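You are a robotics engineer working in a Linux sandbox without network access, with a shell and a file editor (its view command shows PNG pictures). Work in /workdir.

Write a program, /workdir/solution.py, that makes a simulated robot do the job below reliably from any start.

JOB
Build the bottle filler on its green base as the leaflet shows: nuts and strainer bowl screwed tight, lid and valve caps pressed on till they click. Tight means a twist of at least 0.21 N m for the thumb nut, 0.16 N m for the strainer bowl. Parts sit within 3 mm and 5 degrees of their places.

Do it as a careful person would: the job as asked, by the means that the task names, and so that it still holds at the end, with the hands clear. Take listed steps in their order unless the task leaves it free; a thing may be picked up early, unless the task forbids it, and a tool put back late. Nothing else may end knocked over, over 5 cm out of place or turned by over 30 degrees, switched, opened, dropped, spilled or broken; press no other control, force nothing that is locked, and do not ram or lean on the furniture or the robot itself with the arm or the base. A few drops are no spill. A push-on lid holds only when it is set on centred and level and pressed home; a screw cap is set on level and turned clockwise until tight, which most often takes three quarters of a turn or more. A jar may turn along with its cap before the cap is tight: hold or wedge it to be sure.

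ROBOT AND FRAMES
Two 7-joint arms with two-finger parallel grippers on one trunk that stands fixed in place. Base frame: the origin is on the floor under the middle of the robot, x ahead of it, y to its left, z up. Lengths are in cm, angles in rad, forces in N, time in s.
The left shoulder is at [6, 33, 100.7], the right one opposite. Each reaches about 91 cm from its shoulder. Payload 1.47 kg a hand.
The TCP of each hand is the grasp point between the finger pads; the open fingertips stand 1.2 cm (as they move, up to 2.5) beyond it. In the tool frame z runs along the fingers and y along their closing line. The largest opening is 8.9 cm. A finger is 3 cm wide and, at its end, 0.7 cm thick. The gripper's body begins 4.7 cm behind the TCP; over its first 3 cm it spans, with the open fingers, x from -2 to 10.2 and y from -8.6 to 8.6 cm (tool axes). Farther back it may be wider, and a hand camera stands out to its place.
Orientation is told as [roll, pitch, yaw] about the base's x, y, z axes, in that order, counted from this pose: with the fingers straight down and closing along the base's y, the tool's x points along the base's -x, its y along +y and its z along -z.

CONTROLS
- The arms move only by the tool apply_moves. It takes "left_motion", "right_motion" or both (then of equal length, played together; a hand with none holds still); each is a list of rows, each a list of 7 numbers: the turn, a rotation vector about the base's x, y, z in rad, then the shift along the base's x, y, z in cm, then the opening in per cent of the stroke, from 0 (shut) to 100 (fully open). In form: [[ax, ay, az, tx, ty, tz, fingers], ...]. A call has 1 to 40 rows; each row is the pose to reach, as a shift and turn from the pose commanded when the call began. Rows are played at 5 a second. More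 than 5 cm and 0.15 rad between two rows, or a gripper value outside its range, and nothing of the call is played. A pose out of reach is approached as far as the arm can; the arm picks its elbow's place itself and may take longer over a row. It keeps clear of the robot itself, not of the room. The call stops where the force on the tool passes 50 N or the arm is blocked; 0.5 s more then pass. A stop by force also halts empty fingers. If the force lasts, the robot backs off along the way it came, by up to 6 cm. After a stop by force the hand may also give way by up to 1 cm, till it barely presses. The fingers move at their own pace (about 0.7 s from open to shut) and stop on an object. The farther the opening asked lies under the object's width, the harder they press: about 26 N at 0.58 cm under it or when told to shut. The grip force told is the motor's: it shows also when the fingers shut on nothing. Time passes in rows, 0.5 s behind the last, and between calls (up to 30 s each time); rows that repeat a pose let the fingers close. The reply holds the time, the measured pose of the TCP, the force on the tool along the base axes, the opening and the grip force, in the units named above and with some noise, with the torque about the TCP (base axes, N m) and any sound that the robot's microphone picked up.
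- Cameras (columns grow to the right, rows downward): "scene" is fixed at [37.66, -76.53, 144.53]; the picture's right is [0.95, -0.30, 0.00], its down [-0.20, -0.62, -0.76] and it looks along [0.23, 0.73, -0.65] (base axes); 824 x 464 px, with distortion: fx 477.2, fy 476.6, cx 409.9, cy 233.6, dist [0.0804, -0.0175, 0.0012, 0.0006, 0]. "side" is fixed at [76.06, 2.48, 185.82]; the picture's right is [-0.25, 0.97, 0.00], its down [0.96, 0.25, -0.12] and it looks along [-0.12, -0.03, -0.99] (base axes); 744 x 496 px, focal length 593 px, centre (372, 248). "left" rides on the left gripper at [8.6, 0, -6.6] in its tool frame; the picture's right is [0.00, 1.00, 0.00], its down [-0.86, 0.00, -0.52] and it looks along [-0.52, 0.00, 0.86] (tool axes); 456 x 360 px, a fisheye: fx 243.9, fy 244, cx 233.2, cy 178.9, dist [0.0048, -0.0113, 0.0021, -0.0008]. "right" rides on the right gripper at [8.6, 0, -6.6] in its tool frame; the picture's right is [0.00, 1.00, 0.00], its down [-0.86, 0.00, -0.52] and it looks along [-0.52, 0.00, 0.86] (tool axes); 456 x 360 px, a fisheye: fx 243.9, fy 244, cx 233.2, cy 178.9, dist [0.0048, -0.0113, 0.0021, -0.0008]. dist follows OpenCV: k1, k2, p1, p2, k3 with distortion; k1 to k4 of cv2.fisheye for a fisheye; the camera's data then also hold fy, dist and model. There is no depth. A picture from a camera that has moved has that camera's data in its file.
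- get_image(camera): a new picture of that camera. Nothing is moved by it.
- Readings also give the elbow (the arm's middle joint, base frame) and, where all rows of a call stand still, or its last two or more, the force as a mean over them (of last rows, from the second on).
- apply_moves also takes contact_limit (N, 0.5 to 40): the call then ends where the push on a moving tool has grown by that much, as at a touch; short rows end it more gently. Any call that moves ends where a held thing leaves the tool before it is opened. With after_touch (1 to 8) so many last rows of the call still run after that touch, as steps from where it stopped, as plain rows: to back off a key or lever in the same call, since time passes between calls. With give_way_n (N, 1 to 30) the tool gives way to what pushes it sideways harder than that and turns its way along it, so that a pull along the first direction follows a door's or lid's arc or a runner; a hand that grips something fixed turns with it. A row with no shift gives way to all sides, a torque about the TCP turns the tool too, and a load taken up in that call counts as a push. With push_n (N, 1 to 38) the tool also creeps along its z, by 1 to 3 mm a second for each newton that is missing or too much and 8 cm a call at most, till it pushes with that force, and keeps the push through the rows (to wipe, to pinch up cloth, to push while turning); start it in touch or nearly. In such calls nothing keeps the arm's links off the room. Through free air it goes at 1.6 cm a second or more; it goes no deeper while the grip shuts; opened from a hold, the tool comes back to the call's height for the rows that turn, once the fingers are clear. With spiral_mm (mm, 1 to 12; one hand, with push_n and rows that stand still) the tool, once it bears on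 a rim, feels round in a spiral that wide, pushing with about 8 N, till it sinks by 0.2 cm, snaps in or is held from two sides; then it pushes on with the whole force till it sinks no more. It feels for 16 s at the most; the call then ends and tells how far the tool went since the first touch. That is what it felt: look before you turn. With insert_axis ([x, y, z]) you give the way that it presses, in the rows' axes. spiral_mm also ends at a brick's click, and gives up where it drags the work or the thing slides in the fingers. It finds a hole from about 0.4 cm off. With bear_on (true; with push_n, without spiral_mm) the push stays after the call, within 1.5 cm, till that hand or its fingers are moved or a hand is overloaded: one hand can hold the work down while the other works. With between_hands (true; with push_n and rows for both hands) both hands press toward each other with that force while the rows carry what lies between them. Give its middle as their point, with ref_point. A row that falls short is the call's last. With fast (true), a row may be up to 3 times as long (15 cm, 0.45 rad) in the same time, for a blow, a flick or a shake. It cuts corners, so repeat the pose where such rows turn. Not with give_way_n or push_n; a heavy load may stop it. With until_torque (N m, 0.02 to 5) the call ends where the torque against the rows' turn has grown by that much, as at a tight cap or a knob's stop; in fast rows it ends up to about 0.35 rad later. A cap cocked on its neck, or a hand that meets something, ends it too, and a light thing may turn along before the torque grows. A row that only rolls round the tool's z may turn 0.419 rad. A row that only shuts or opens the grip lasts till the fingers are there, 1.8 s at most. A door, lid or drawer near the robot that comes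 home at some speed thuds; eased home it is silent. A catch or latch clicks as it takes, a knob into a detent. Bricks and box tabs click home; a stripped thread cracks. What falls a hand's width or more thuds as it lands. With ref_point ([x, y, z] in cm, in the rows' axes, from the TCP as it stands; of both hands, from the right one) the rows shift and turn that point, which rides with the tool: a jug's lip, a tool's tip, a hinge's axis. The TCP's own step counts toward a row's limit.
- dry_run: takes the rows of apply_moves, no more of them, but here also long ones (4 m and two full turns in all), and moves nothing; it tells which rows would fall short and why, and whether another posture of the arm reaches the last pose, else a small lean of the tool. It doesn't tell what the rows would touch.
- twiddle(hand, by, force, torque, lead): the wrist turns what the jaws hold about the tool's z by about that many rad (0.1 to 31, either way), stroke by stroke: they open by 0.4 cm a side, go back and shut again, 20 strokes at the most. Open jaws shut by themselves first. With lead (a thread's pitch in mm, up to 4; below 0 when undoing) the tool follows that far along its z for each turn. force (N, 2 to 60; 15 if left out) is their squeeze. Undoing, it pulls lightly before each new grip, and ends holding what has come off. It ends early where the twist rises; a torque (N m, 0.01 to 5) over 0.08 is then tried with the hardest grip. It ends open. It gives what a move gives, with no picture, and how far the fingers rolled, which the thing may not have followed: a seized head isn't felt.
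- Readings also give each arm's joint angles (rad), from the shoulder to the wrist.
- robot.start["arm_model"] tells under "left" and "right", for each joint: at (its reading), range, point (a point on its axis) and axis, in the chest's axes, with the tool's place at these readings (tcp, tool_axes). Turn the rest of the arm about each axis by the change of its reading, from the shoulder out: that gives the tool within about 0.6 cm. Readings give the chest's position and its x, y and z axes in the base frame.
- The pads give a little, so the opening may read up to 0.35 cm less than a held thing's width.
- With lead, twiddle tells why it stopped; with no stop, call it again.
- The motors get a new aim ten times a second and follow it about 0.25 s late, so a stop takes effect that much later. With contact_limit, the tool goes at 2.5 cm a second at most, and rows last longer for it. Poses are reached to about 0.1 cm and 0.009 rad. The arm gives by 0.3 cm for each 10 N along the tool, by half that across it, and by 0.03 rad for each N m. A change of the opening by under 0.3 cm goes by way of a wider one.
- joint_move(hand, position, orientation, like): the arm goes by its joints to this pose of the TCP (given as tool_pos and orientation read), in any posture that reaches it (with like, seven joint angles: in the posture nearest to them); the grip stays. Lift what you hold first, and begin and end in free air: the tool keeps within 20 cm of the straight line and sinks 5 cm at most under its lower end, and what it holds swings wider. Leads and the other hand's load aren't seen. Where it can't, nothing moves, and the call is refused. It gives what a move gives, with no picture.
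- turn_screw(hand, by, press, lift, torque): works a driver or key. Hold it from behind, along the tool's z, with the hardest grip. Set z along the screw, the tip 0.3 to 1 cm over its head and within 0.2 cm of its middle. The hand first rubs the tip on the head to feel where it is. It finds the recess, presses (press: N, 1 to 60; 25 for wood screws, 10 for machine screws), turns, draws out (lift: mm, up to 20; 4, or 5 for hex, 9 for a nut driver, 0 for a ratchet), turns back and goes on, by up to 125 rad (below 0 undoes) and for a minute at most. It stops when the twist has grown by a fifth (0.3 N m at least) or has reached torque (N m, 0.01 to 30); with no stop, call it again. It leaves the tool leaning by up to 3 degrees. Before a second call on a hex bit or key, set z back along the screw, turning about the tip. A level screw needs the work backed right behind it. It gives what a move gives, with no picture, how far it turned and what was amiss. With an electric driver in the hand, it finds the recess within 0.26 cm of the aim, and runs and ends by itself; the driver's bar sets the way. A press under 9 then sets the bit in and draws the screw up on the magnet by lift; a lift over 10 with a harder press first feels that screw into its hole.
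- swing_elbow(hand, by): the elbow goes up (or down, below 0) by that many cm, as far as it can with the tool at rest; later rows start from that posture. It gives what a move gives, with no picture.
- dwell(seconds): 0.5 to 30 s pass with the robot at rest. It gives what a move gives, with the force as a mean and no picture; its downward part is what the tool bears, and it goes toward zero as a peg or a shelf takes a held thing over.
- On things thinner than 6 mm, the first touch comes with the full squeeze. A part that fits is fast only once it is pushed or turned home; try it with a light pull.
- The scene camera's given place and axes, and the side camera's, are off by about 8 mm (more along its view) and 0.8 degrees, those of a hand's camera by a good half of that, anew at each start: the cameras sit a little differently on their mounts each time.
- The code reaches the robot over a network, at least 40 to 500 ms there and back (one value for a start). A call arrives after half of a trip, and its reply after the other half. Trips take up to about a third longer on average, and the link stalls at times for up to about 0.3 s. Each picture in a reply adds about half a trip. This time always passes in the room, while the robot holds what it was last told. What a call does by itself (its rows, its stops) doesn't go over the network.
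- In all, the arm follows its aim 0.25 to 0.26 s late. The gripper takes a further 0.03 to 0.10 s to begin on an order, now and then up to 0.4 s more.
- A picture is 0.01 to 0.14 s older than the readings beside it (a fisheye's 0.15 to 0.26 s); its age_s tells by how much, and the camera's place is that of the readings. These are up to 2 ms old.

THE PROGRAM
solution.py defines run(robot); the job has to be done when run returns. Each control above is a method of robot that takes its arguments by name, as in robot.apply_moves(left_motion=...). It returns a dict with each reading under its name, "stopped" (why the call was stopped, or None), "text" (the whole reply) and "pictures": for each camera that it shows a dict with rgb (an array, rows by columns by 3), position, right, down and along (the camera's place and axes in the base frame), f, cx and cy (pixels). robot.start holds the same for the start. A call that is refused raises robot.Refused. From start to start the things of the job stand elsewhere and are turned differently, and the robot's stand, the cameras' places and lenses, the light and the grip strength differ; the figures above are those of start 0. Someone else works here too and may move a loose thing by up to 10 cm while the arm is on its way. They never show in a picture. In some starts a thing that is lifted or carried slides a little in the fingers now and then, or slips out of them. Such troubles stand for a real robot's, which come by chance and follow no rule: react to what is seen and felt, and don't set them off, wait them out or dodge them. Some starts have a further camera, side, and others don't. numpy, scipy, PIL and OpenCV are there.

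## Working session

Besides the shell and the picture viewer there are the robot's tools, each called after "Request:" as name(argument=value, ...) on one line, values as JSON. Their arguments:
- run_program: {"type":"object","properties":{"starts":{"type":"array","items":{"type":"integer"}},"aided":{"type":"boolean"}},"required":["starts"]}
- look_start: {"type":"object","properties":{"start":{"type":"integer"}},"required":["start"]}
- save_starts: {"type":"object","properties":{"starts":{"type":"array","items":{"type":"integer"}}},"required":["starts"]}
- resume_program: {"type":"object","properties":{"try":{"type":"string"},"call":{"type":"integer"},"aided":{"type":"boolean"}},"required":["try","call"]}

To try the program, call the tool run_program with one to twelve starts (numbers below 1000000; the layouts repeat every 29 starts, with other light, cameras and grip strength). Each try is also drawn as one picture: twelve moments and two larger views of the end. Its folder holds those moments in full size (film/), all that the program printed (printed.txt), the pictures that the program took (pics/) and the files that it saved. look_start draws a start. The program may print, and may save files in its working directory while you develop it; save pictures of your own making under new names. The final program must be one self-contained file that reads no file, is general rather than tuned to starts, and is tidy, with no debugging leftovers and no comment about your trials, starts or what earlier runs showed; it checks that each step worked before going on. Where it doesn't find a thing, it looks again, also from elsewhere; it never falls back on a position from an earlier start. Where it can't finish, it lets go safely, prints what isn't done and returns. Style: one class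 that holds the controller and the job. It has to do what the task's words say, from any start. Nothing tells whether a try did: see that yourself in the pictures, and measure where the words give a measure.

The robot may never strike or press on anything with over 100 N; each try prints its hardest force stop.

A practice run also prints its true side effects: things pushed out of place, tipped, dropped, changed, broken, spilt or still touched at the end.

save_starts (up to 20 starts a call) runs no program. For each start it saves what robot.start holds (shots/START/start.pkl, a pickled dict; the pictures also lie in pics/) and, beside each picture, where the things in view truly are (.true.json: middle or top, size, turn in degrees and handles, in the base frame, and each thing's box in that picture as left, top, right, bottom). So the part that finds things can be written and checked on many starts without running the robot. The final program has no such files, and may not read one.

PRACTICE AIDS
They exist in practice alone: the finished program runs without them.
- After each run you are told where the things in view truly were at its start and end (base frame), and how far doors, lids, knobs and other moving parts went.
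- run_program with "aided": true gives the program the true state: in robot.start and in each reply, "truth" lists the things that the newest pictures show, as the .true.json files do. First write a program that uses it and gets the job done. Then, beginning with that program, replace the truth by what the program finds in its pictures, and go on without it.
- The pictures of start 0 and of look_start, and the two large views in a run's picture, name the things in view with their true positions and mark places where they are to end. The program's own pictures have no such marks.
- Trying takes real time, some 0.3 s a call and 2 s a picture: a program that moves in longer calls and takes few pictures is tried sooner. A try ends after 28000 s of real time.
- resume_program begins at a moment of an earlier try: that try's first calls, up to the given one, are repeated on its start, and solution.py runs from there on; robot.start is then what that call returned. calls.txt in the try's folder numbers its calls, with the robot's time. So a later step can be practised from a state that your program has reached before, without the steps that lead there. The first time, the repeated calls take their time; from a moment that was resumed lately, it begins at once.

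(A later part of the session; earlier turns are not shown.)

```bash
cd /workdir; cat src/c_move.py
```

```text
    # ---------------------------------------------------------------- reach and clearance

    def spare_reach(self, hand, pose):
        """How much farther from the shoulder the arm could hold this pose."""
        wrist = place(pose, WRIST) - self.shoulder[hand]
        along = wrist @ pose[:3, 2]
        return 64.9 - np.hypot(along, np.sqrt(wrist @ wrist - along ** 2) - 7.6)

    def wrist_room(self, hand, pose):
        """How far the wrist is, in rad, from its stop and from lying straight, where it would flip over."""
        wrist = place(pose, WRIST) - self.shoulder[hand]
        out = wrist * (1, 1, 0)
        out -= (out @ pose[:3, 2]) * pose[:3, 2]
        wrist -= 7.6 * out / np.linalg.norm(out)
        span = np.linalg.norm(wrist)
        dip = np.arccos(min(1.0, (span ** 2 + 347) / (70.2 * span))) + 0.22 - np.arcsin(wrist[2] / span)
        tool = frame(turn=np.degrees([0, dip, np.arctan2(wrist[1], wrist[0])])).T @ pose
        return min(0.3 * abs(tool[1, 2]) - tool[2, 2], 2.95 - abs(np.arctan2(tool[0, 1], tool[0, 0])))

    def within_reach(self, hand, pose, spare):
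        inward = (self.shoulder[hand] - pose[:3, 3]) * (1, 1, 0)
        inward /= np.linalg.norm(inward)
        for _ in range(4):
            lack = spare - self.spare_reach(hand, pose)
            if lack <= 0:
                break
            pose = shifted(pose, inward * lack)
        return pose

    @staticmethod
    def bounds(things):
        """The middles and the half sizes of upright boxes round the things, as columns."""
        poses = np.array([thing.pose for thing in things]).reshape(-1, 4, 4)
        sizes = np.array([(thing.kind.middle, thing.kind.half) for thing in things]).reshape(-1, 2, 3, 1)
        return poses[:, :3, :3] @ sizes[:, 0] + poses[:, :3, 3:], np.abs(poses[:, :3, :3]) @ sizes[:, 1]

    def gaps(self, pose, solids, points, skip=None, within=3.0):
        """The distances from a body at this pose to the bench and its wall, and to each thing near it."""
        points, back = pose[:3, :3] @ points.T + pose[:3, 3:], inverse(pose)
        low, high = points.min(1), points.max(1)
        gaps = [min(low[2] - self.bench, WALL - high[1])]
        things = [thing for thing in self.things if thing is not skip]
        middles, halves = self.bounds(things)
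        halves += within
        for index in np.flatnonzero(((middles + halves)[..., 0] > low).all(1) & ((middles - halves)[..., 0] < high).all(1)):
            thing, near = things[index], (np.abs(points - middles[index]) < halves[index]).all(0)
            if near.any():
                local = (points[:, near].T - thing.pose[:3, 3]) @ thing.pose[:3, :3]
                gap = distance(thing.kind.solids, local).min()
                if gap < within:
                    gap = min(gap, distance(solids, place(back @ thing.pose, thing.kind.skin)).min())
                gaps.append(gap)
        return np.array(gaps)

    def clearance(self, hand, pose, load=None):
        """How near the hand, and its load, would come to anything at this pose. A load may shift in the
        fingers, so it needs more room than the hand."""
        if load is None:
            return self.gaps(pose, *hand_shape(self.opening[hand])).min()
        thing = load.thing
        gap = self.gaps(pose, *hand_shape(thing.kind.width), thing).min()
        return min(max(gap, 3 * gap - 2), self.gaps(pose @ load.grip, thing.kind.solids, thing.kind.skin, thing).min())

    # ---------------------------------------------------------------- moving

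    def call(self, control, **arguments):
        """Calls the robot and keeps track of what the hand holds."""
        reply = self.reading = getattr(self.robot, control)(**arguments)
        self.snapped |= bool(re.search(r"heard:.*(snap|click)", reply["text"]))
        if self.held:
            hand, thing = self.held.hand, self.held.thing
            thing.pose = self.measured(hand) @ self.held.grip
            if "left the tool" in reply["text"] or reply[hand + "_grip_width"] < self.held.width - 0.5:
                self.lose_held()
        return reply

    def lose_held(self):
        held, self.held = self.held, None
        print("The", held.thing.kind.name, "slipped out of the fingers.")
        self.note("slipped", held.thing)
        held.thing.missed = Record(near=held.thing.pose[:2, 3], seats=[held.origin, held.seat])
        held.thing.pose, held.thing.trace = held.origin.pose, None
        self.lose_aim(held.hand)
        self.grip(held.hand, held.width + SPREAD)
        self.rise(held.hand, 4.0)

    @staticmethod
    def miss(thing):
        thing.missed = Record(near=thing.pose[:2, 3], seats=[new_seat(thing.pose, thing.sunk)])

    def lose_aim(self, hand):
        self.aim[hand], self.samples[hand] = self.measured(hand), 1

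    def mind_elbow(self, hand, poses):
        """Near the wall the left elbow may swing out into it, so it is lifted back every few rows.
        Says how many of these rows may be played at once."""
        if hand == "right" or len(poses) < 5 or max(place(pose, WRIST)[1] for pose in poses) < WALL - 24:
            return len(poses)
        if self.reading["left_elbow"][1] > WALL - 18:
            self.note("elbow", self.reading["left_elbow"], self.measured(hand))
            self.call("swing_elbow", hand=hand, by=10)
            self.note("elbow", self.reading["left_elbow"], self.measured(hand), self.reading["left_joint angles"])
        return int(np.clip((WALL - 8 - self.reading["left_elbow"][1]) / 2, 3, len(poses)))

    def play(self, hand, poses, **options):
        """Plays the poses as rows. Says whether they were played to their end with nothing lost."""
        while poses:
            count, held = 22 if options else self.mind_elbow(hand, poses[:22]), self.held
            part, poses = poses[:count], poses[count:]
            rows = [[*step_to(self.aim[hand], pose).tolist(), 100 * self.opening[hand] / STROKE] for pose in part]
            reply = self.call("apply_moves", **{hand + "_motion": rows}, **options)
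            if reply["stopped"] or "out of reach" in reply["text"] or held is not self.held:
                self.lose_aim(hand)
                return False
            self.aim[hand] = part[-1]
        return True

    def settle(self, hand, pose):
        """Comes to rest at a pose nearby, and learns from the reading what pose is really commanded."""
        if not self.play(hand, between(self.aim[hand], pose, 1.0) + [pose]):
            return False
        self.samples[hand] = min(self.samples[hand] + 1, 5)
        self.aim[hand] = stepped(pose, step_to(pose, self.measured(hand)) / self.samples[hand])
        return True

    def grip(self, hand, opening):
        self.opening[hand] = round(float(np.clip(opening, 0, STROKE)), 2)
        self.play(hand, [self.aim[hand]] * 2)

    def lower(self, hand, pose, force, pace=0.4):
        """Goes straight to the pose until it meets something. Says whether the way was free."""
        return self.play(hand, between(self.aim[hand], pose, pace) + [pose], contact_limit=force)

    def rise(self, hand, by):
        """Goes straight up, or with an empty hand along its fingers' way out. Where the arm is too short for
        that, an empty hand leans; else it stops lower."""
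        start = self.aim[hand]
        yaw, tilt, roll = tool_angles(start)
        out, leans = (UP, [0]) if self.held else (way_out(start), range(0, 22, 3))
        goals = [tool_frame(start[:3, 3] + out * by, yaw, tilt + lean, roll) for lean in leans]
        goals += [shifted(start, out * less) for less in np.arange(by, 0, -0.2)]
        goal = next((goal for goal in goals if self.spare_reach(hand, goal) > 0.3), start)
        return self.play(hand, between(start, goal, 1.2) + [goal])

    def drop_risk(self, thing, points):
        """A measure of the harm if the thing fell from these points: the higher, the farther it bounces,
        most of all off other things; and it is lost past the bench's edge or behind the base."""
        middles, halves = self.bounds([other for other in self.things if other is not thing])
        over = (np.abs(points[..., None, :2] - middles[:, :2, 0]) < halves[:, :2, 0] + 1.5).all(-1).any(-1)
        x, y, z = np.moveaxis(points, -1, 0)
        bounce = 1 + 0.28 * (z - self.bench)
        return (0.015 + 0.08 * over) * bounce + ndtr((FRONT + 1 - x) / bounce) + 0.5 * ndtr((x - FRONT - 24) / bounce) * (y < 20)

    def ways(self, hand, start, goal, spare, load):
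        """Ways to the goal, as lists of corners, the cheapest first. A load is carried low for as long as it
        can be, and is raised beside its goal."""
        def corner(pose, at, level):
            return self.within_reach(hand, shifted(pose, np.append(at, level) - pose[:3, 3]), spare)

        here, there, ways = start[:2, 3], goal[:2, 3], [[]]
        for level in np.arange(min(start[2, 3], goal[2, 3]), self.bench + 44, 3.0):
            ends = (start, here, max(level, start[2, 3])), (goal, there, max(level, goal[2, 3]))
            over = [corner(*end) for end in ends]
            ways += [over[:1], over[1:], over]
            for aside in ((-6, 0), (-11, 0), (-20, 0), (6, 0), (0, 7), (0, -7)):
                near = [corner(pose, at + aside, z) for pose, at, z in ends]
                ways += [[over[0], near[0], over[1]], [over[0], near[1], over[1]], [over[0], *near, over[1]],
                         [near[0], over[1]], near]
        for aside in BESIDE if load else ():
            tops = [(corner(goal, there + aside, z), corner(goal, there, z)) for z in goal[2, 3] + np.array([0, 2, 4, 7])]
            for z in start[2, 3] + np.array([0, 1.6, 3.5, 6, 9]):
                low, lanes = corner(start, here, z), [corner(start, (x, here[1]), z) for x in LANES]
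                for foot in (corner(pose, there + aside, z) for pose in (start, goal)):
                    leads = [[low]] + [[low, lane] for lane in lanes] + [[low, corner(foot, (x, foot[1, 3]), z)] for x in LANES]
                    ways += [[*lead, foot, *top] for lead in leads for top in tops]
        ways = [[start, *way, goal] for way in ways]
        corners = np.array([way + [goal] * (7 - len(way)) for way in ways])[..., :3, 3]
        legs = np.diff(corners, axis=1)
        lengths = np.linalg.norm(legs, axis=2)
        if load:
            first = corners[:, :-1] + place(start @ load.grip, load.thing.kind.middle) - start[:3, 3]
            lengths *= 1 + 20 * np.mean([self.drop_risk(load.thing, first + share * legs) for share in np.arange(0.05, 1, 0.1)], 0)
        costs = (lengths + 0.5 * (lengths > 0)).sum(1) + corners[..., 2].max(1) + 1000 * (corners[:, 1:, 0].min(1) < 38)
        return [ways[index] for index in np.argsort(costs)]

    def route(self, hand, start, goal, load, any_way=False):
        """The poses along the best way, or just any way, that is clear and within reach, or None."""
        spare = min(2.0, self.spare_reach(hand, start), self.spare_reach(hand, goal))
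        room = min(0.2, self.wrist_room(hand, start), self.wrist_room(hand, goal)) - 0.05
        ends = [(pose[:3, 3], self.clearance(hand, pose, load)) for pose in (start, goal)]
        known = {}

        def is_clear(pose, margin):
            needed = min([margin] + [gap - 0.25 + 0.25 * np.linalg.norm(pose[:3, 3] - at) for at, gap in ends])
            return self.wrist_room(hand, pose) > room and self.clearance(hand, pose, load) > needed

        def leg_is_clear(a, b, margin):
            key = a.tobytes(), b.tobytes(), margin
            if key not in known:
                poses = [a] if a is b else between(a, b, min(1.5, 1.5 * margin), 0.07)
                known[key] = all(is_clear(self.within_reach(hand, poses[index], spare), margin)
                                 for index in self.random.permutation(len(poses)))
            return known[key]

        ways, margins = self.ways(hand, start, goal, spare, None if any_way else load), (2.7, 2.0, 1.0, 0.6)[load is None:]
        if any_way:
            ways, margins = [ways[index] for index in self.random.permutation(len(ways))], margins[-1:]
        for margin in margins:
            for way in ways:
                if all(leg_is_clear(a, b, margin) for a, b in chain(zip(way, way), zip(way, way[1:]))):
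                    path = [start]
                    for a, b in zip(way, way[1:]):
                        if np.abs(a - b).max() > 1e-6:
                            for pose in between(a, b, 3.0 if load else 4.4):
                                path += between(path[-1], self.within_reach(hand, pose, spare), 4.8, 0.148)
                            path.append(path[-1])
                    return path[1:]
        return None

    def travel(self, hand, goal):
        """Takes the empty hand to the goal, rising first if it is hemmed in. Says whether it got there."""
        path = self.route(hand, self.aim[hand], goal, None)
        if path is None and self.clearance(hand, self.aim[hand]) < 2 and self.rise(hand, 3.0):
            path = self.route(hand, self.aim[hand], goal, None)
        return path is not None and self.play(hand, path) and self.settle(hand, goal)

    def rest_pose(self, hand):
        return tool_frame(self.shoulder[hand] * (1, 1.4, 0) + (51, 0, self.bench + 30), 180)

    def is_twisted(self, hand, limit):
        """Whether the wrist has flipped over, or the elbow has wandered so far from its place on top of the arm."""
        _, _, swivel, _, roll, bend, _ = self.reading[hand + "_joint angles"]
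        return abs(swivel) > limit or abs(roll) > 2 or bend < 0

    def straighten(self, hand):
        """Goes to the rest pose by the joints, which brings the elbow back on top."""
        self.call("joint_move", hand=hand, position=self.rest_pose(hand)[:3, 3].tolist(),
                  orientation=[0, 0, np.pi], like=[0, 0.2, 0, 1.7, 0, 1.7, 0])
        self.lose_aim(hand)

    def park(self, hand):
        goal = self.rest_pose(hand)
        if np.linalg.norm(goal[:3, 3] - self.aim[hand][:3, 3]) < 3:
            return
        there = self.travel(hand, goal)
        if not there:
            self.rise(hand, 3.0)
            self.travel(hand, self.within_reach(hand, tool_frame([*self.aim[hand][:2, 3], goal[2, 3]], 180), 6.0))
            if self.clearance(hand, shifted(self.aim[hand], -6 * UP)) < 2:
                raise RuntimeError(f"the {hand} hand can't get clear")
        if not there or self.is_twisted(hand, 0.4):
            self.straighten(hand)

    def take_over(self, hand, opening):
        """Clears the bench for one hand, and makes that hand ready."""
        self.park(other_hand(hand))
        if self.is_twisted(hand, 0.8):
            self.park(hand)
        self.opening[hand] = round(opening, 2)

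    # ---------------------------------------------------------------- looking about

    def look_at(self, hand, target, yaw=180, away=34.0, slant=26, high=0.08):
        """A picture of a point from the clear and reachable place that is nearest to a yaw and a tilt, or None."""
        self.take_over(hand, STROKE)
        options = [(turn, tilt) for turn in range(90, 271, 30) for tilt in (15, 25, 35, 45, 55)]
        for turn, tilt in sorted(options, key=lambda option: abs(option[0] - yaw) + 2 * abs(option[1] - slant)):
            pose = tool_frame((0, 0, 0), turn, tilt)
            eye = pose @ self.mount[hand]
            pose = shifted(pose, target - place(eye, (0, -high * away, away)))
            at_ease = self.spare_reach(hand, pose) > 2 and self.wrist_room(hand, pose) > 0.22
            if at_ease and self.clearance(hand, pose) > 2.5 and self.travel(hand, pose):
                return self.look(hand)
        return None

    def look_round(self, target, away):
        """Pictures of a point from above and, at a slant, from three sides."""
        hand = "left" if target[1] > 0 else "right"
        views = [self.look_at(hand, target, yaw, away, slant, high)
                 for yaw, slant, high in ((180, 25, 0.08), (90, 55, 0.25), (180, 55, 0.25), (270, 55, 0.25))]
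        return [view for view in views if view]

    def sweep(self, yaw):
        """Pictures that cover the bench."""
        views = []
        for hand, side, targets in (("left", 1, ((62, 34), (77, 28), (78, 4), (60, 2))),
                                    ("right", -1, ((62, -40), (66, -22), (78, -6)))):
            views += [self.look_at(hand, np.array([x, y, self.bench]), 180 + side * (yaw - 180)) for x, y in targets]
        return [view for view in views if view]

    def search(self, views, wanted):
        """Finds things in the views, and sweeps the bench from other sides for those that don't show."""
        for yaw in (None, 120, 240, 180):
            if yaw:
                views[:] = self.sweep(yaw)
            lacking = [sort.name for sort, count in wanted if not self.find(views, sort, count)]
            if not lacking:
                return
        raise RuntimeError("can't find the " + ", ".join(lacking))

    def fill_rack(self):
        rack = self.all_of(RACK)[0]
        self.things += [new_thing(sort, rack.pose @ frame(at), sunk) for sort, at, sunk in RACK_SLOTS]

    def survey(self):
        """Calibrates the cameras and finds everything on the bench."""
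        for hand in HANDS:
            self.straighten(hand)
        views = self.sweep(180)
        self.search(views, [(BASE, 1), (RACK, 1)])
        self.base = self.all_of(BASE)[0]
        self.fill_rack()
        close = []
        for hand, side in (("right", -1), ("left", 1)):
            self.take_over(hand, STROKE)
            for x, y, z, yaw, tilt in ((0, 11, 16, -90, 30), (0, 7, 13, -10, 25), (-4.5, 7, 14, 60, 0),
                                       (-6.5, 5, 16, 120, -20)):
                if self.travel(hand, tool_frame(place(self.base.pose, (x, side * y, z)), 180 + side * yaw, tilt)):
                    close.append(self.look(hand))
        self.calibrate(views + close)
        for hand in HANDS:
            self.aim[hand] = shifted(self.aim[hand], self.arm_error[hand])
        self.things = [self.base]
        self.search(views, [(LEAFLET, 1), (RACK, 1)])
        self.fill_rack()
        self.search(views, LOOSE)

    def take_stock(self, view):
        """Marks the loose things that this view doesn't show where they were."""
        for thing in self.things:
            if not thing.built and not thing.missed:
                share = self.colour_share(view, thing, thing.pose)
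                if share is not None and share < 0.2 and self.confirm([view], thing) is None:
                    self.note("missed", thing, share)
                    self.miss(thing)

    def confirm(self, views, thing, by_edges_alone=0.68):
        """The pose of a thing near where it is thought to be, if edges and colour bear it out."""
        result = self.fit_shifted(views, thing)
        shares = [self.colour_share(view, thing, result.pose) for view in views]
        share = max((share for share in shares if share is not None), default=0.0)
        self.note("confirm", thing, result, share)
        return result.pose if result.agree > (0.52 if share > 0.35 else by_edges_alone) else None

    def try_seats(self, views, thing):
        """Looks whether a missed thing stands in one of the holders where it may be."""
        for seat in thing.missed.seats:
            sunken = new_thing(thing.kind, shifted(seat.pose, -seat.drop * UP), seat.depth + seat.drop)
            pose = self.confirm(views, sunken, 1.0) if seat.depth else None
            if pose is not None:
                thing.pose, thing.sunk, thing.missed = pose, sunken.sunk, None
                return

    def look_for(self, thing):
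        """Looks for a missed thing round where it was, then farther and farther off. What shows only at the
        edge of the pictures is looked at again from near by."""
        places = sorted(((x, y) for x in (59, 79) for y in (-40, -14, 12, 36)),
                        key=lambda at: np.linalg.norm(at - thing.missed.near))
        places.insert(0, thing.missed.near)
        for _ in range(12):
            x, y = places.pop(0)
            views = self.look_round(np.array([np.clip(x, FRONT + 5, FRONT + 30), y, self.bench + 2]), 27.0)
            for view in views:
                self.take_stock(view)
            self.note("CASE", thing, len(views))
            self.checkpoint()
            for other in self.things:
                if other.missed:
                    self.try_seats(views, other)
            if not thing.missed:
                return
            pose = self.find_anyhow(views, thing)
            middle = None if pose is None else place(pose, thing.kind.middle)[:2]
            if middle is not None and np.linalg.norm(middle - (x, y)) < 9:
                thing.pose, thing.sunk, thing.missed = pose, 0.0, None
                return
            if middle is not None:
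                places.insert(0, middle)
            if not places:
                break
        raise RuntimeError("can't find the " + thing.kind.name)

    def find_missed(self):
        while any(thing.missed for thing in self.things):
            thing = next(thing for thing in self.things if thing.missed)
            self.look_for(thing)
            self.note("found", thing)
```

```bash
cd /workdir; cat src/d_job.py
```

```text
    # ---------------------------------------------------------------- choosing grasps

    @staticmethod
    def grasps(thing, seat):
        """Tool poses in the thing's frame that suit how it rests now and how it is to rest, each with a price,
        the cheapest first. A thing that has fallen over is built in only once it stands again."""
        sort, leans = thing.kind, np.array([lean_of(thing.pose), lean_of(seat.pose)])
        _, _, middle, _, length, half, _ = sort.solids[0]
        if leans.max() < 45:
            found = [(top_grasp(sort.width, sort.hold_above, tilt), (tilt / 16) ** 2) for tilt in range(0, 61, 5)]
            offsets = [] if seat.depth else [0.8, -0.8] + [share * length for share in (0.55, -0.55) if length > 5]
            found += [(shifted(grasp, (by, 0, 0)), price + 3) for by in offsets for grasp, price in found[::2]]
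        elif length > 5 or (seat.depth and sort is not SPOUT):
            found = []
        else:
            end = np.eye(4)
            if leans.max() > 150:
                end, middle, leans = frame((0, 0, sort.height), (180, 0, 0)), sort.height - middle, 180 - leans
            low = 0.3 + seat.depth if leans.min() < 45 else -9.0
            heights = {middle + side * max(0.0, half - 1.4) for side in (-1, 0, 1)}
            found = [(end @ side_grasp(sort.width, low, side * tilt, height, past),
                      (((tilt - leans) / 35) ** 2).sum() + abs(height - middle) / 1.5 + 3 * (past < 0.5))
                     for tilt in (30, 45, 58, 70, 80, 90, 100, 110, 122, 135, 150) for side in (1, -1)
                     for height in heights for past in (min(sort.width / 2 - 0.35, 1.3), 0.4)]
        return sorted(found, key=lambda option: option[1])

    @staticmethod
    def headroom(thing, pose, tool):
        """How far the open hand has to rise until its fingertips are clear of the thing's top."""
        tips = place(tool, hand_shape(thing.kind.width + SPREAD)[1])[:, 2].min()
        return place(pose, thing.kind.skin)[:, 2].max() - tips + 1.0

    def stance_cost(self, hand, thing, pose, grasp, depth):
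        """How awkward it is for the open hand to stand round the thing at this pose and to rise from there."""
        tool, before = pose @ grasp, thing.pose
        if abs(tool[2, 1]) > 0.52 or tool[2, 2] > -0.1:
            return np.inf
        yaw, tilt, roll = tool_angles(tool)
        spare = min(self.spare_reach(hand, shifted(tool, UP * up)) for up in (0, depth + 0.8))
        if abs(yaw - 180) > 130 or abs(roll) > 32 or tilt < -40 or spare < 0.5:
            return np.inf
        room = self.wrist_room(hand, tool)
        if room < 0.12 or abs(tool[1, 3] - self.rest_pose(other_hand(hand))[1, 3]) < 27:
            return np.inf
        rise = way_out(tool) * max(depth + 0.8, self.headroom(thing, pose, tool))
        spare = min(spare, self.spare_reach(hand, shifted(tool, rise)))
        cost = 0.5 * max(0.0, 3 - spare) ** 2 + 50 * max(0.0, 0.35 - room) ** 2 + abs(yaw - 180) / 300 + (roll / 10) ** 2
        thing.pose = pose
        for share in (0, 0.35, 0.7, 1):
            gaps = self.gaps(shifted(tool, rise * share), *hand_shape(thing.kind.width + SPREAD))
            cost += (np.maximum(0, 1.8 - gaps) ** 2).sum() / (1 + 3 * share) if gaps.min() > 0.1 else np.inf
            if np.isinf(cost):
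                break
        thing.pose = before
        return cost

    def can_carry(self, plan):
        start = shifted(plan.thing.pose, UP * (plan.thing.sunk + 1.5)) @ plan.grasp
        goal = shifted(plan.seat.pose @ plan.turn, UP * (plan.seat.depth + 0.8)) @ plan.grasp
        load = Record(thing=plan.thing, grip=inverse(plan.grasp))
        return self.route(plan.hand, self.within_reach(plan.hand, start, 0.3), goal, load, any_way=True) is not None

    def plan(self, thing, seat, whim, known):
        """The cheapest way to take the thing and put it in the seat, or None. A whim varies the choice.
        known keeps the costs of stances from one call to the next."""
        sort, options = thing.kind, []
        yaws = np.arange(0, 360, 10) if sort.turns is None else np.unique((90 + np.array(sort.turns + (180,))) % 360)
        turn, spins = (yaws[None] - yaws[:, None]) % 360, np.array([frame(turn=(0, 0, yaw)) for yaw in yaws])

        def stances(hand, pose, grasps, depth):
            key = hand, pose.tobytes(), grasps[0].tobytes()
            if key not in known:
                known[key] = np.array([self.stance_cost(hand, thing, pose, grasp, depth) for grasp in grasps])
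            return known[key]

        def first_sound(limit):
            options.sort(key=lambda option: option.cost)
            while options and options[0].cost < limit:
                option = options.pop(0)
                if self.can_carry(option):
                    return option
            return None

        for grasp, price in self.grasps(thing, seat):
            best = first_sound(price + 4)
            if best:
                return best
            grasps = spins @ grasp
            for hand in HANDS:
                take = stances(hand, thing.pose, grasps, thing.sunk)
                if np.isinf(take.min()):
                    continue
                cost = take[:, None] + stances(hand, seat.pose, grasps, seat.depth) + np.minimum(turn, 360 - turn) / 300 + price
                cost += whim * (self.random.random() + self.random.random((len(yaws), 1)) + self.random.random(len(yaws)))
                if sort.turns is not None:
                    cost[~np.isin(turn, sort.turns)] = np.inf
                i, k = np.unravel_index(cost.argmin(), cost.shape)
                options.append(Record(thing=thing, hand=hand, grasp=grasps[i], seat=seat, cost=cost[i, k],
                                      turn=frame(turn=(0, 0, turn[i, k]))))
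        return first_sound(np.inf)

    def free_spots(self, thing, rest):
        """Other places on the bench, well apart, with room for the thing resting so; the near ones first."""
        spots, chosen = [], []
        for x in np.arange(FRONT + 6, FRONT + 16, 3.0):
            for y in np.arange(-50, 44, 2.5):
                pose = frame((x, y, self.bench)) @ rest
                room = min(self.gaps(pose, thing.kind.solids, thing.kind.skin, thing, 5.0)[1:], default=5.0)
                away = np.linalg.norm(pose[:2, 3] - thing.pose[:2, 3])
                if room > 3.0 and (x < 62 or abs(y) > 24) and (away > 4 or abs(lean_of(rest) - lean_of(thing.pose)) > 30):
                    spots.append((away + 30 * max(0.0, 5 - room) + 10 * (x < FRONT + 8), pose))
        for _, pose in sorted(spots, key=lambda spot: spot[0]):
            if all(np.linalg.norm(pose[:2, 3] - other[:2, 3]) > 7 for other in chosen):
                chosen.append(pose)
        return chosen

    def better_seats(self, thing):
        """Where a thing can go that can't be built in from where it is: upright if it can be, else lying in
        the open, from where it can be stood up, or at least into the open."""
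        sort, lean = thing.kind, lean_of(thing.pose)
        if sort is SPOUT:
            for slot in self.all_of(RACK)[0].pose @ [frame(at) for part, at, _ in RACK_SLOTS if part is SPOUT]:
                if all(np.linalg.norm(other.pose[:3, 3] - slot[:3, 3]) > 2 for other in self.all_of(SPOUT)):
                    yield new_seat(slot, 6.0)
        elif lean < 125:
            yield from (new_seat(spot) for spot in self.free_spots(thing, np.eye(4))[:8])
        for rest in sort.leans[1:]:
            if lean > max(30, rest - 45):
                spots = [self.free_spots(thing, frame(turn=(0, 0, yaw)) @ resting(sort, rest))[:5]
                         for yaw in ((90, -90, 180) if rest < 180 else (0,))]
                yield from (new_seat(spot) for spot in chain(*zip(*spots)))

    def leads_on(self, thing, stop, seat):
        """Whether a thing that stood upright at this stop could be built in from there."""
        before, (thing.pose, thing.sunk) = (thing.pose, thing.sunk), (stop.pose, stop.depth)
        leads = seat is None or lean_of(stop.pose) > 45 or self.plan(thing, seat, 0.0, {}) is not None
        thing.pose, thing.sunk = before
        return leads

    # ---------------------------------------------------------------- taking and putting

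    def pick(self, plan):
        """Looks at the thing from above, grips it and lifts it. Says whether the hand holds it."""
        hand, thing, sort = plan.hand, plan.thing, plan.thing.kind
        expected = thing.pose
        above = way_out(expected @ plan.grasp) * max(3.0, self.headroom(thing, expected, expected @ plan.grasp))
        self.take_over(hand, sort.width + SPREAD)
        if not self.travel(hand, self.within_reach(hand, shifted(expected @ plan.grasp, above), 0.5)):
            return False
        view = self.look(hand)
        self.take_stock(view)
        pose = None if thing.missed else self.confirm([view], thing)
        if pose is None:
            self.miss(thing)
            return False
        thing.pose = pose
        self.note("pick", hand, thing)
        if any(other.missed for other in self.things) or np.abs(step_to(expected, thing.pose)[3:]).max() > 1.0:
            return False
        pose = thing.pose @ plan.grasp
        if not (self.settle(hand, self.within_reach(hand, shifted(pose, above), 0.3)) and self.lower(hand, pose, 8, 0.5)):
            self.rise(hand, above[2])
            return False
        self.settle(hand, pose)
        if not self.take_hold(plan):
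            self.grip(hand, sort.width + SPREAD)
            self.rise(hand, above[2])
            return False
        self.rise(hand, thing.sunk + 1.5)
        thing.sunk = 0.0
        return self.held is not None

    def take_hold(self, plan):
        """Shuts the fingers on the thing. Says whether their opening and a picture show it held as planned."""
        hand, thing, pose = plan.hand, plan.thing, plan.thing.pose
        self.grip(hand, thing.kind.width - 0.9)
        width, view = self.reading[hand + "_grip_width"], self.look(hand)
        _, turn, _, x, _, z = step_to(np.eye(4), inverse(self.tool(view)) @ pose @ plan.grasp)
        self.held = Record(thing=thing, hand=hand, grip=nudge([x, 0, z, 0, turn, 0]) @ inverse(plan.grasp),
                           width=width, seat=plan.seat, origin=new_seat(pose, thing.sunk))
        seen = self.fit_held(view)
        self.note("gripped", width, self.reading[hand + "_finger_force"], thing, seen)
        if abs(width - thing.kind.width + 0.1) > 0.35 or (seen.agree < 0.52 and seen.count > 30):
            self.held = None
            return False
        thing.pose = self.tool(view) @ self.held.grip
        thing.trace = self.traced(view, thing, seen.pose)
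        return True

    def fit_held(self, view, slide=0.0, turn=0.04):
        """Fits the held thing, which can only slide and turn between the pads, near this much lower down."""
        thing, tool = self.held.thing, self.tool(view)
        axes = tool @ frame((0, 0, fingertip(thing.kind.width) - 0.7))
        doubt = np.array([0.35, 0.02, 0.3, 0, turn, 0] if slide else [0.2, 0.02, 0.25, 0, turn, 0])
        return self.fit([view], thing, doubt, axes, shifted(tool @ self.held.grip, -slide * UP), loyal=0.08)

    def check_grip(self):
        """Measures how the thing sits in the fingers now, by the plainest change that the picture bears out.
        Says whether that is as before."""
        held = self.held
        view = self.look(held.hand)
        result, turned = self.fit_held(view, turn=0.0), self.fit_held(view)
        self.note("turned", result.agree, turned.agree, step_to(self.tool(view) @ held.grip, turned.pose) * (57, 57, 57, 1, 1, 1))
        if turned.agree > result.agree + 0.07:
            result = turned
        if result.agree < 0.68:
            slid = [self.fit_held(view, slide, turn) for turn in (0.0, 0.12) for slide in np.arange(0.01, 3.2, 0.4)]
            best = max(slid, key=lambda fit: fit.agree)
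            result = best if best.agree > result.agree + 0.08 else result
        grip = inverse(self.tool(view)) @ result.pose
        change = step_to(held.grip, grip)
        self.note("held", held.thing, self.reading[held.hand + "_grip_width"], change * (57, 57, 57, 1, 1, 1), result.agree)
        if result.agree < 0.4 or (np.linalg.norm(change[3:]) < 0.2 and np.linalg.norm(change[:3]) < 0.04):
            return True
        held.grip, held.thing.pose = grip, result.pose
        return False

    def carry(self, hand, pose):
        """Carries the held thing to a pose. It may slide on the way, so the grip is checked before each
        narrow stretch, and those are gone by feel. Says whether it got there."""
        path = None
        for _ in range(9):
            if not self.check_grip() or path is None:
                path = self.route(hand, self.aim[hand], pose @ inverse(self.held.grip), self.held)
            done = False
            if path:
                near = np.array([self.clearance(hand, step, self.held) < 2.5 for step in [self.aim[hand]] + path])
                narrow = near[:-1] | near[1:]
                head = np.append(narrow, False).argmin()
                tail = head + np.append(narrow[head:], True).argmax()
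                done = self.play(hand, path[:head], contact_limit=6) and self.play(hand, path[head:tail])
                path = path[tail:]
            if done and not path:
                return True
            if not done:
                path = None
                if not self.held or not self.rise(hand, 1.5):
                    break
        return False

    def seating(self, seat):
        """How high the held thing stands over its seat, whether it is level with it, and whether it is in."""
        self.check_grip()
        pose = self.held.thing.pose
        height, level = pose[2, 3] - seat.pose[2, 3], lean_of(inverse(seat.pose) @ pose) < (1.5 if seat.tray else 5.0)
        return height, level, self.snapped or (level and -0.4 - seat.drop < height <= seat.slack)

    def put(self, plan):
        """Carries the held thing to its seat and sets it in. If it meets a rim, it feels round for the way in;
        a long thing would only tip in the fingers by that, so it is tried again a little to each side."""
        hand, seat, thing = plan.hand, plan.seat, plan.thing
        goal, self.held.seat, self.snapped = seat.pose @ plan.turn, seat, False

        def tool_at(height, aside=(0, 0, 0)):
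            return shifted(goal, UP * height + aside) @ inverse(self.held.grip)

        if not (self.carry(hand, shifted(goal, UP * (seat.depth + 0.8))) and self.settle(hand, self.aim[hand])):
            return False
        is_long = thing.kind.hold_above > 5 and seat.depth > 0
        for aside in place(frame(turn=(0, 0, tool_angles(self.aim[hand])[0])), TRIALS if is_long else TRIALS[:1] * 4):
            self.check_grip()
            if not self.settle(hand, tool_at(seat.depth + 0.5, aside)):
                return False
            self.lower(hand, tool_at(-0.6, aside), 5, 0.2)
            if not self.held:
                return False
            self.note("down", thing, step_to(goal, thing.pose) * (57, 57, 57, 1, 1, 1), self.reading[hand + "_wrist_force"])
            height, level, seated = self.seating(seat)
            if not seat.depth and level:
                return True
            if level and seat.slack < height < seat.depth + (-0.8 if is_long else 1.0) and not seated:
                self.play(hand, [self.aim[hand]] * 2, push_n=8, spiral_mm=2 if is_long else 5, insert_axis=[0, 0, -1])
                self.lose_aim(hand)
                if not self.held:
                    return False
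                self.note("felt", thing, step_to(goal, thing.pose) * (57, 57, 57, 1, 1, 1), self.reading[hand + "_wrist_force"])
                height, level, seated = self.seating(seat)
                if seated:
                    self.settle(hand, stepped(self.aim[hand], step_to(self.aim[hand], tool_at(max(height, 0))) / 2))
            if seated:
                return self.held is not None
            if seat.tray and not level:
                low_end = thing.pose[:3, 2] * (1, 1, 0)
                goal = shifted(goal, 0.15 * low_end / np.linalg.norm(low_end))
            if not self.rise(hand, seat.depth + 0.8 - height):
                return False
        return False

    def let_go(self, hand, thing, seat):
        """Opens the hand and lifts it clear. Says whether the thing is then seen in its seat."""
        if not thing.missed:
            self.held, thing.trace, thing.sunk = None, None, seat.depth
            thing.pose = shifted(seat.pose, (thing.pose[:3, 3] - seat.pose[:3, 3]) * (0.5, 0.5, 0))
            self.grip(hand, thing.kind.width + SPREAD)
            self.rise(hand, max(3.0, self.headroom(thing, thing.pose, self.aim[hand])))
            self.settle(hand, self.aim[hand])
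            thing.pose = shifted(thing.pose, -seat.drop * UP)
            self.measure_placed(self.look(hand), thing, seat)
        self.find_missed()
        off = inverse(seat.pose) @ shifted(thing.pose, seat.drop * UP)
        return np.linalg.norm(off[:3, 3]) < 0.4 and lean_of(off) < 1.6

    def measure_placed(self, view, thing, seat):
        turning = 0.01 * (thing.kind.turns is not None or lean_of(seat.pose) > 45)
        level = self.fit([view], thing, np.array([0.12, 0.12, 0, 0, 0, turning]))
        free = self.fit([view], thing, np.array([0.2, 0.2, 0.2, 0.02, 0.02, turning]), start=level.pose)
        self.note("placed", thing, level, free, seat.pose)
        if seat.tray and lean_of(free.pose) > 1.6 and free.agree > max(level.agree + 0.15, 0.58):
            thing.pose = free.pose
        elif level.agree > 0.45 and free.agree > 0.58:
            thing.pose = level.pose
        else:
            self.miss(thing)

    def put_away(self, plan):
        """Sets a thing that didn't go into its seat down again, resting as it was taken."""
        thing = plan.thing
        for seat in self.better_seats(thing):
            for yaw in sorted(thing.kind.turns or range(0, 360, 30), key=lambda yaw: min(yaw, 360 - yaw)):
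                other = Record(thing=thing, hand=plan.hand, seat=seat, turn=frame(turn=(0, 0, yaw)))
                grasp = other.turn @ inverse(self.held.grip)
                if self.stance_cost(plan.hand, thing, seat.pose, grasp, seat.depth) < np.inf:
                    if self.put(other):
                        self.let_go(plan.hand, thing, seat)
                    if not self.held:
                        return
                    break
        raise RuntimeError("can't set the " + thing.kind.name + " down")

    def carry_out(self, plan):
        """Moves a thing as planned and fastens it. Says whether it is then seen in its seat."""
        thing, seat = plan.thing, plan.seat
        self.note("plan", plan.hand, thing, thing.pose @ plan.grasp, seat.pose @ plan.turn @ plan.grasp, plan.cost)
        if not (self.pick(plan) and self.put(plan)):
            if self.held:
                self.put_away(plan)
            return False
        self.checkpoint(plan=plan)
        unpressed = new_seat(shifted(seat.pose, UP * (thing.pose[2, 3] - seat.pose[2, 3])), seat.depth)
        home = not seat.snaps or self.press_home(plan)
        return self.let_go(plan.hand, thing, seat if home else unpressed) and home

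    def rearrange(self, thing, seat, whim):
        """Moves a thing to a place from where it is easier to take to its seat, or else a loose thing that
        is in the way. Says whether the thing then stands upright there."""
        def gap(other):
            return distance(other.kind.solids, place(inverse(other.pose) @ thing.pose, thing.kind.skin)).min()

        loose = sorted((other for other in self.things if not other.built and not other.sunk), key=gap)
        for other in [thing] + [other for other in loose if other is not thing and gap(other) < 5]:
            known = {}
            for stop in self.better_seats(other):
                plan = self.plan(other, stop, whim, known)
                if plan and (other is not thing or self.leads_on(thing, stop, seat)):
                    return self.carry_out(plan) and other is thing and lean_of(thing.pose) < 45
        raise RuntimeError("can't get hold of the " + thing.kind.name)

    def install(self, sort, seat):
        """Takes a loose thing of this sort and builds it in. Once one is chosen, it stays with that one."""
        self.find_missed()
        loose, whim = self.all_of(sort, built=False), 0.0
        for _ in range(12):
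            known = {}
            plans = [self.plan(thing, seat, whim, known) for thing in loose if lean_of(thing.pose) < 45]
            plan = min(filter(None, plans), key=lambda plan: plan.cost, default=None)
            if plan and self.carry_out(plan) and (not seat.screw or self.screw_tight(plan.thing, seat, *seat.screw)):
                plan.thing.built = True
                return
            loose = [plan.thing if plan else min(loose, key=lambda thing: thing.pose[0, 3])]
            whim = 0.0 if not plan and self.rearrange(loose[0], seat, whim) else min(whim + 0.5, 2.0)
            self.find_missed()
        raise RuntimeError("can't fit the " + sort.name)

    # ---------------------------------------------------------------- fastening

    def twiddle(self, hand, by, pitch, **options):
        """Turns what is between the jaws along its thread. Says how far, and whether the twist stopped it."""
        text = self.call("twiddle", hand=hand, by=by, force=20, lead=10 * pitch * np.sign(by), **options)["text"]
        self.lose_aim(hand)
        self.note("twiddle", self.measured(hand), self.reading[hand + "_grip_width"])
        rolled = re.search(r"rolled: *(-?[\d.]+)", text)
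        return abs(float(rolled.group(1))) if rolled else 0.0, "rose to the torque" in text

    def screw_tight(self, thing, seat, torque, pitch, thread):
        """Turns a part down from the start of its thread, with the hand that reaches it from straight above.
        Says whether it went all the way and then took the torque twice running. If not, it is undone again."""
        sort, travel, stops = thing.kind, 0.0, 0
        start = frame(thing.pose[:3, 3], (0, 0, 180)) @ top_grasp(sort.width, sort.hold_above, 0)
        hand = max(HANDS, key=lambda hand: self.spare_reach(hand, start))
        above = self.within_reach(hand, shifted(start, UP * self.headroom(thing, thing.pose, start)), 0.5)
        self.take_over(hand, sort.width + SPREAD)
        if not (self.travel(hand, above) and self.lower(hand, start, 8, 0.5)):
            return False
        while stops < 2 and travel < 1.8 * thread:
            self.settle(hand, tool_frame(start[:3, 3] - UP * min(thread, travel), tool_angles(self.aim[hand])[0]))
            rolled, stopped = self.twiddle(hand, 14, pitch, torque=torque)
            stops = (stops if rolled < 1.5 else 0) + stopped
            travel += pitch * max(rolled, 0.0 if stopped else 4.0) / (2 * np.pi)
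        tight = stops == 2 and travel > 0.75 * thread
        if not tight:
            self.twiddle(hand, -min(31.0, 2 * np.pi * travel / pitch + 3), pitch)
            self.grip(hand, sort.width + SPREAD)
        self.settle(hand, tool_frame(self.aim[hand][:3, 3], 180))
        sunk = thread * tight
        return self.let_go(hand, thing, new_seat(shifted(seat.pose, -sunk * UP), seat.depth + sunk)) and tight

    def press_home(self, plan):
        """Presses the held part down; if the grip is too weak for that, with the fingertips on its top.
        Says whether it was heard to snap on."""
        hand, thing, sort = plan.hand, plan.thing, plan.thing.kind
        for force in (12, 20):
            if self.held and not self.snapped:
                self.lower(hand, shifted(self.aim[hand], -0.7 * UP), force, 0.1)
                self.note("pressed", thing, self.reading[hand + "_wrist_force"], self.reading[hand + "_finger_force"])
        if self.held and not self.snapped:
            self.held = None
            yaw, tilt, _ = tool_angles(self.aim[hand])
            top = sort.solids[0, 2] + sort.solids[0, 5]
            over = frame(plan.seat.pose[:3, 3], (0, 0, yaw)) @ top_grasp(0.4 * sort.width, top + 1.0, tilt)
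            self.grip(hand, sort.width + SPREAD)
            if self.settle(hand, over):
                self.grip(hand, 0.4 * sort.width)
                self.lower(hand, shifted(over, -2.0 * UP), 25, 0.1)
                self.note("fingertips", self.measured(hand), over, self.reading[hand + "_wrist_force"])
                self.settle(hand, over)
        return self.snapped

    # ---------------------------------------------------------------- the job

    def built_at(self, sort, y):
        """The built thing of this sort that is nearest to this place along the base."""
        at = place(self.base.pose, (0, y, 0))
        return min(self.all_of(sort, built=True), key=lambda thing: np.linalg.norm(thing.pose[:2, 3] - at[:2]))

    def toward_plan(self, pose, y):
        """The pose drawn a little toward its place on the base, so that the play of the parts doesn't add up."""
        return shifted(pose, (place(self.base.pose, (0, y, 0)) - pose[:3, 3]) * (0.35, 0.35, 0))

    def add(self, sort, holder, y, offset, z, depth, **options):
        """Builds a part in at this place along the base: at an offset and a height on its holder."""
        self.install(sort, new_seat(self.toward_plan(self.built_at(holder, y).pose @ frame((0, offset, z)), y),
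                                    depth, **options))

    def fetch_nuts(self):
        """Brings the nuts to the front while the way over the base is still open."""
        for nut in sorted(self.all_of(NUT), key=lambda nut: -nut.pose[1, 3]):
            for attempt in range(10):
                self.find_missed()
                if self.rearrange(nut, None, 0.3 * attempt):
                    break

    def add_manifold(self):
        left, right = (place(self.toward_plan(self.built_at(COLUMN, y).pose, y), (0, 0, 13)) for y in SOCKETS)
        yaw = np.degrees(np.arctan2(right[0] - left[0], left[1] - right[1]))
        self.install(MANIFOLD, new_seat(frame((left + right) / 2, (0, 0, yaw)), 4.0))

    def steps(self):
        """The job in the leaflet's order: what is to be done, and how."""
        middle = STATIONS[1]
        yield "survey", self.survey
        yield "drip pan", partial(self.add, PAN, BASE, middle, middle, PLATE, 0.55, slack=0.3, tray=True)
        yield "bottle nest", partial(self.add, NEST, PAN, middle, 0, 0.4, 1.4, tray=True)
        for y in STATIONS:
            yield "bottle", partial(self.add, BOTTLE, NEST, y, y - middle, 0.4, 2.4)
        yield "fetching the nuts", self.fetch_nuts
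        for y in SOCKETS:
            yield "column", partial(self.add, COLUMN, BASE, y, y, PLATE, 3.2)
        yield "manifold", self.add_manifold
        for y in SOCKETS:
            yield "thumb nut", partial(self.add, NUT, COLUMN, y, 0, 16.31, 0.69, slack=0.44, screw=(0.3, 0.125, 0.76))
        yield "strainer bowl", partial(self.add, BOWL, MANIFOLD, INLET, INLET, 3.15, 0.65, slack=0.35, screw=(0.24, 0.2, 0.6))
        yield "strainer", partial(self.add, STRAINER, BOWL, INLET, 0, 3.3, 2.6, slack=0.8, drop=1.35)
        yield "lid", partial(self.add, LID, BOWL, INLET, 0, 5.1, 0.9, slack=0.55, snaps=True)
        for y in STATIONS[::-1]:
            yield "spout", partial(self.add, SPOUT, MANIFOLD, y, y, 2.55 - 6.0, 6.0)
        for y in STATIONS[::-1]:
            yield "valve cap", partial(self.add, CAP, SPOUT, y, 0, 7.4, 1.2, slack=0.6, snaps=True)
        yield "last look", self.inspect

    def inspect(self):
        """Looks the finished filler over from the front. Parts that other parts hide were checked as they went in."""
        views = [self.look_at(hand, place(self.base.pose, (0, y, 12)), 180, 28.0, 55) for hand, y in zip(HANDS, (6, -6))]
        views = [view for view in views if view]
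        for thing in self.things:
            if thing.kind.width:
                result = self.fit(views, thing, np.array([0.1, 0.1, 0.1, 0, 0, 0]))
                self.note("inspected", thing, result)
                if result.count > 40 and result.agree < 0.4:
                    print("The", thing.kind.name, "doesn't show in its place.")

    def withdraw(self):
        """Sets down what is still held, and takes the hands clear."""
        if self.held:
            hand, thing = self.held.hand, self.held.thing
            self.lower(hand, shifted(self.aim[hand], UP * (self.bench - 0.5 - thing.pose[2, 3])), 4)
            self.held = None
            self.grip(hand, thing.kind.width + SPREAD)
        for hand in HANDS:
            self.park(hand)

    def work(self):
        """Does the job. Where it can't finish, it lets go safely and prints what isn't done."""
        steps = list(self.steps())
        try:
            for _, step in steps[self.done:]:
                step()
                self.done += 1
                self.checkpoint()
            print("Done: the bottle filler is built.")
        except Exception as trouble:
            self.note("Trace", __import__("traceback").format_exc()[-500:])
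            print(f"Not done ({trouble}):", ", ".join(name for name, _ in steps[self.done:]))
        try:
            self.withdraw()
        except Exception as trouble:
            print(f"Not done ({trouble}): taking the hands clear")


def run(robot):
    BottleFiller(robot).work()
```

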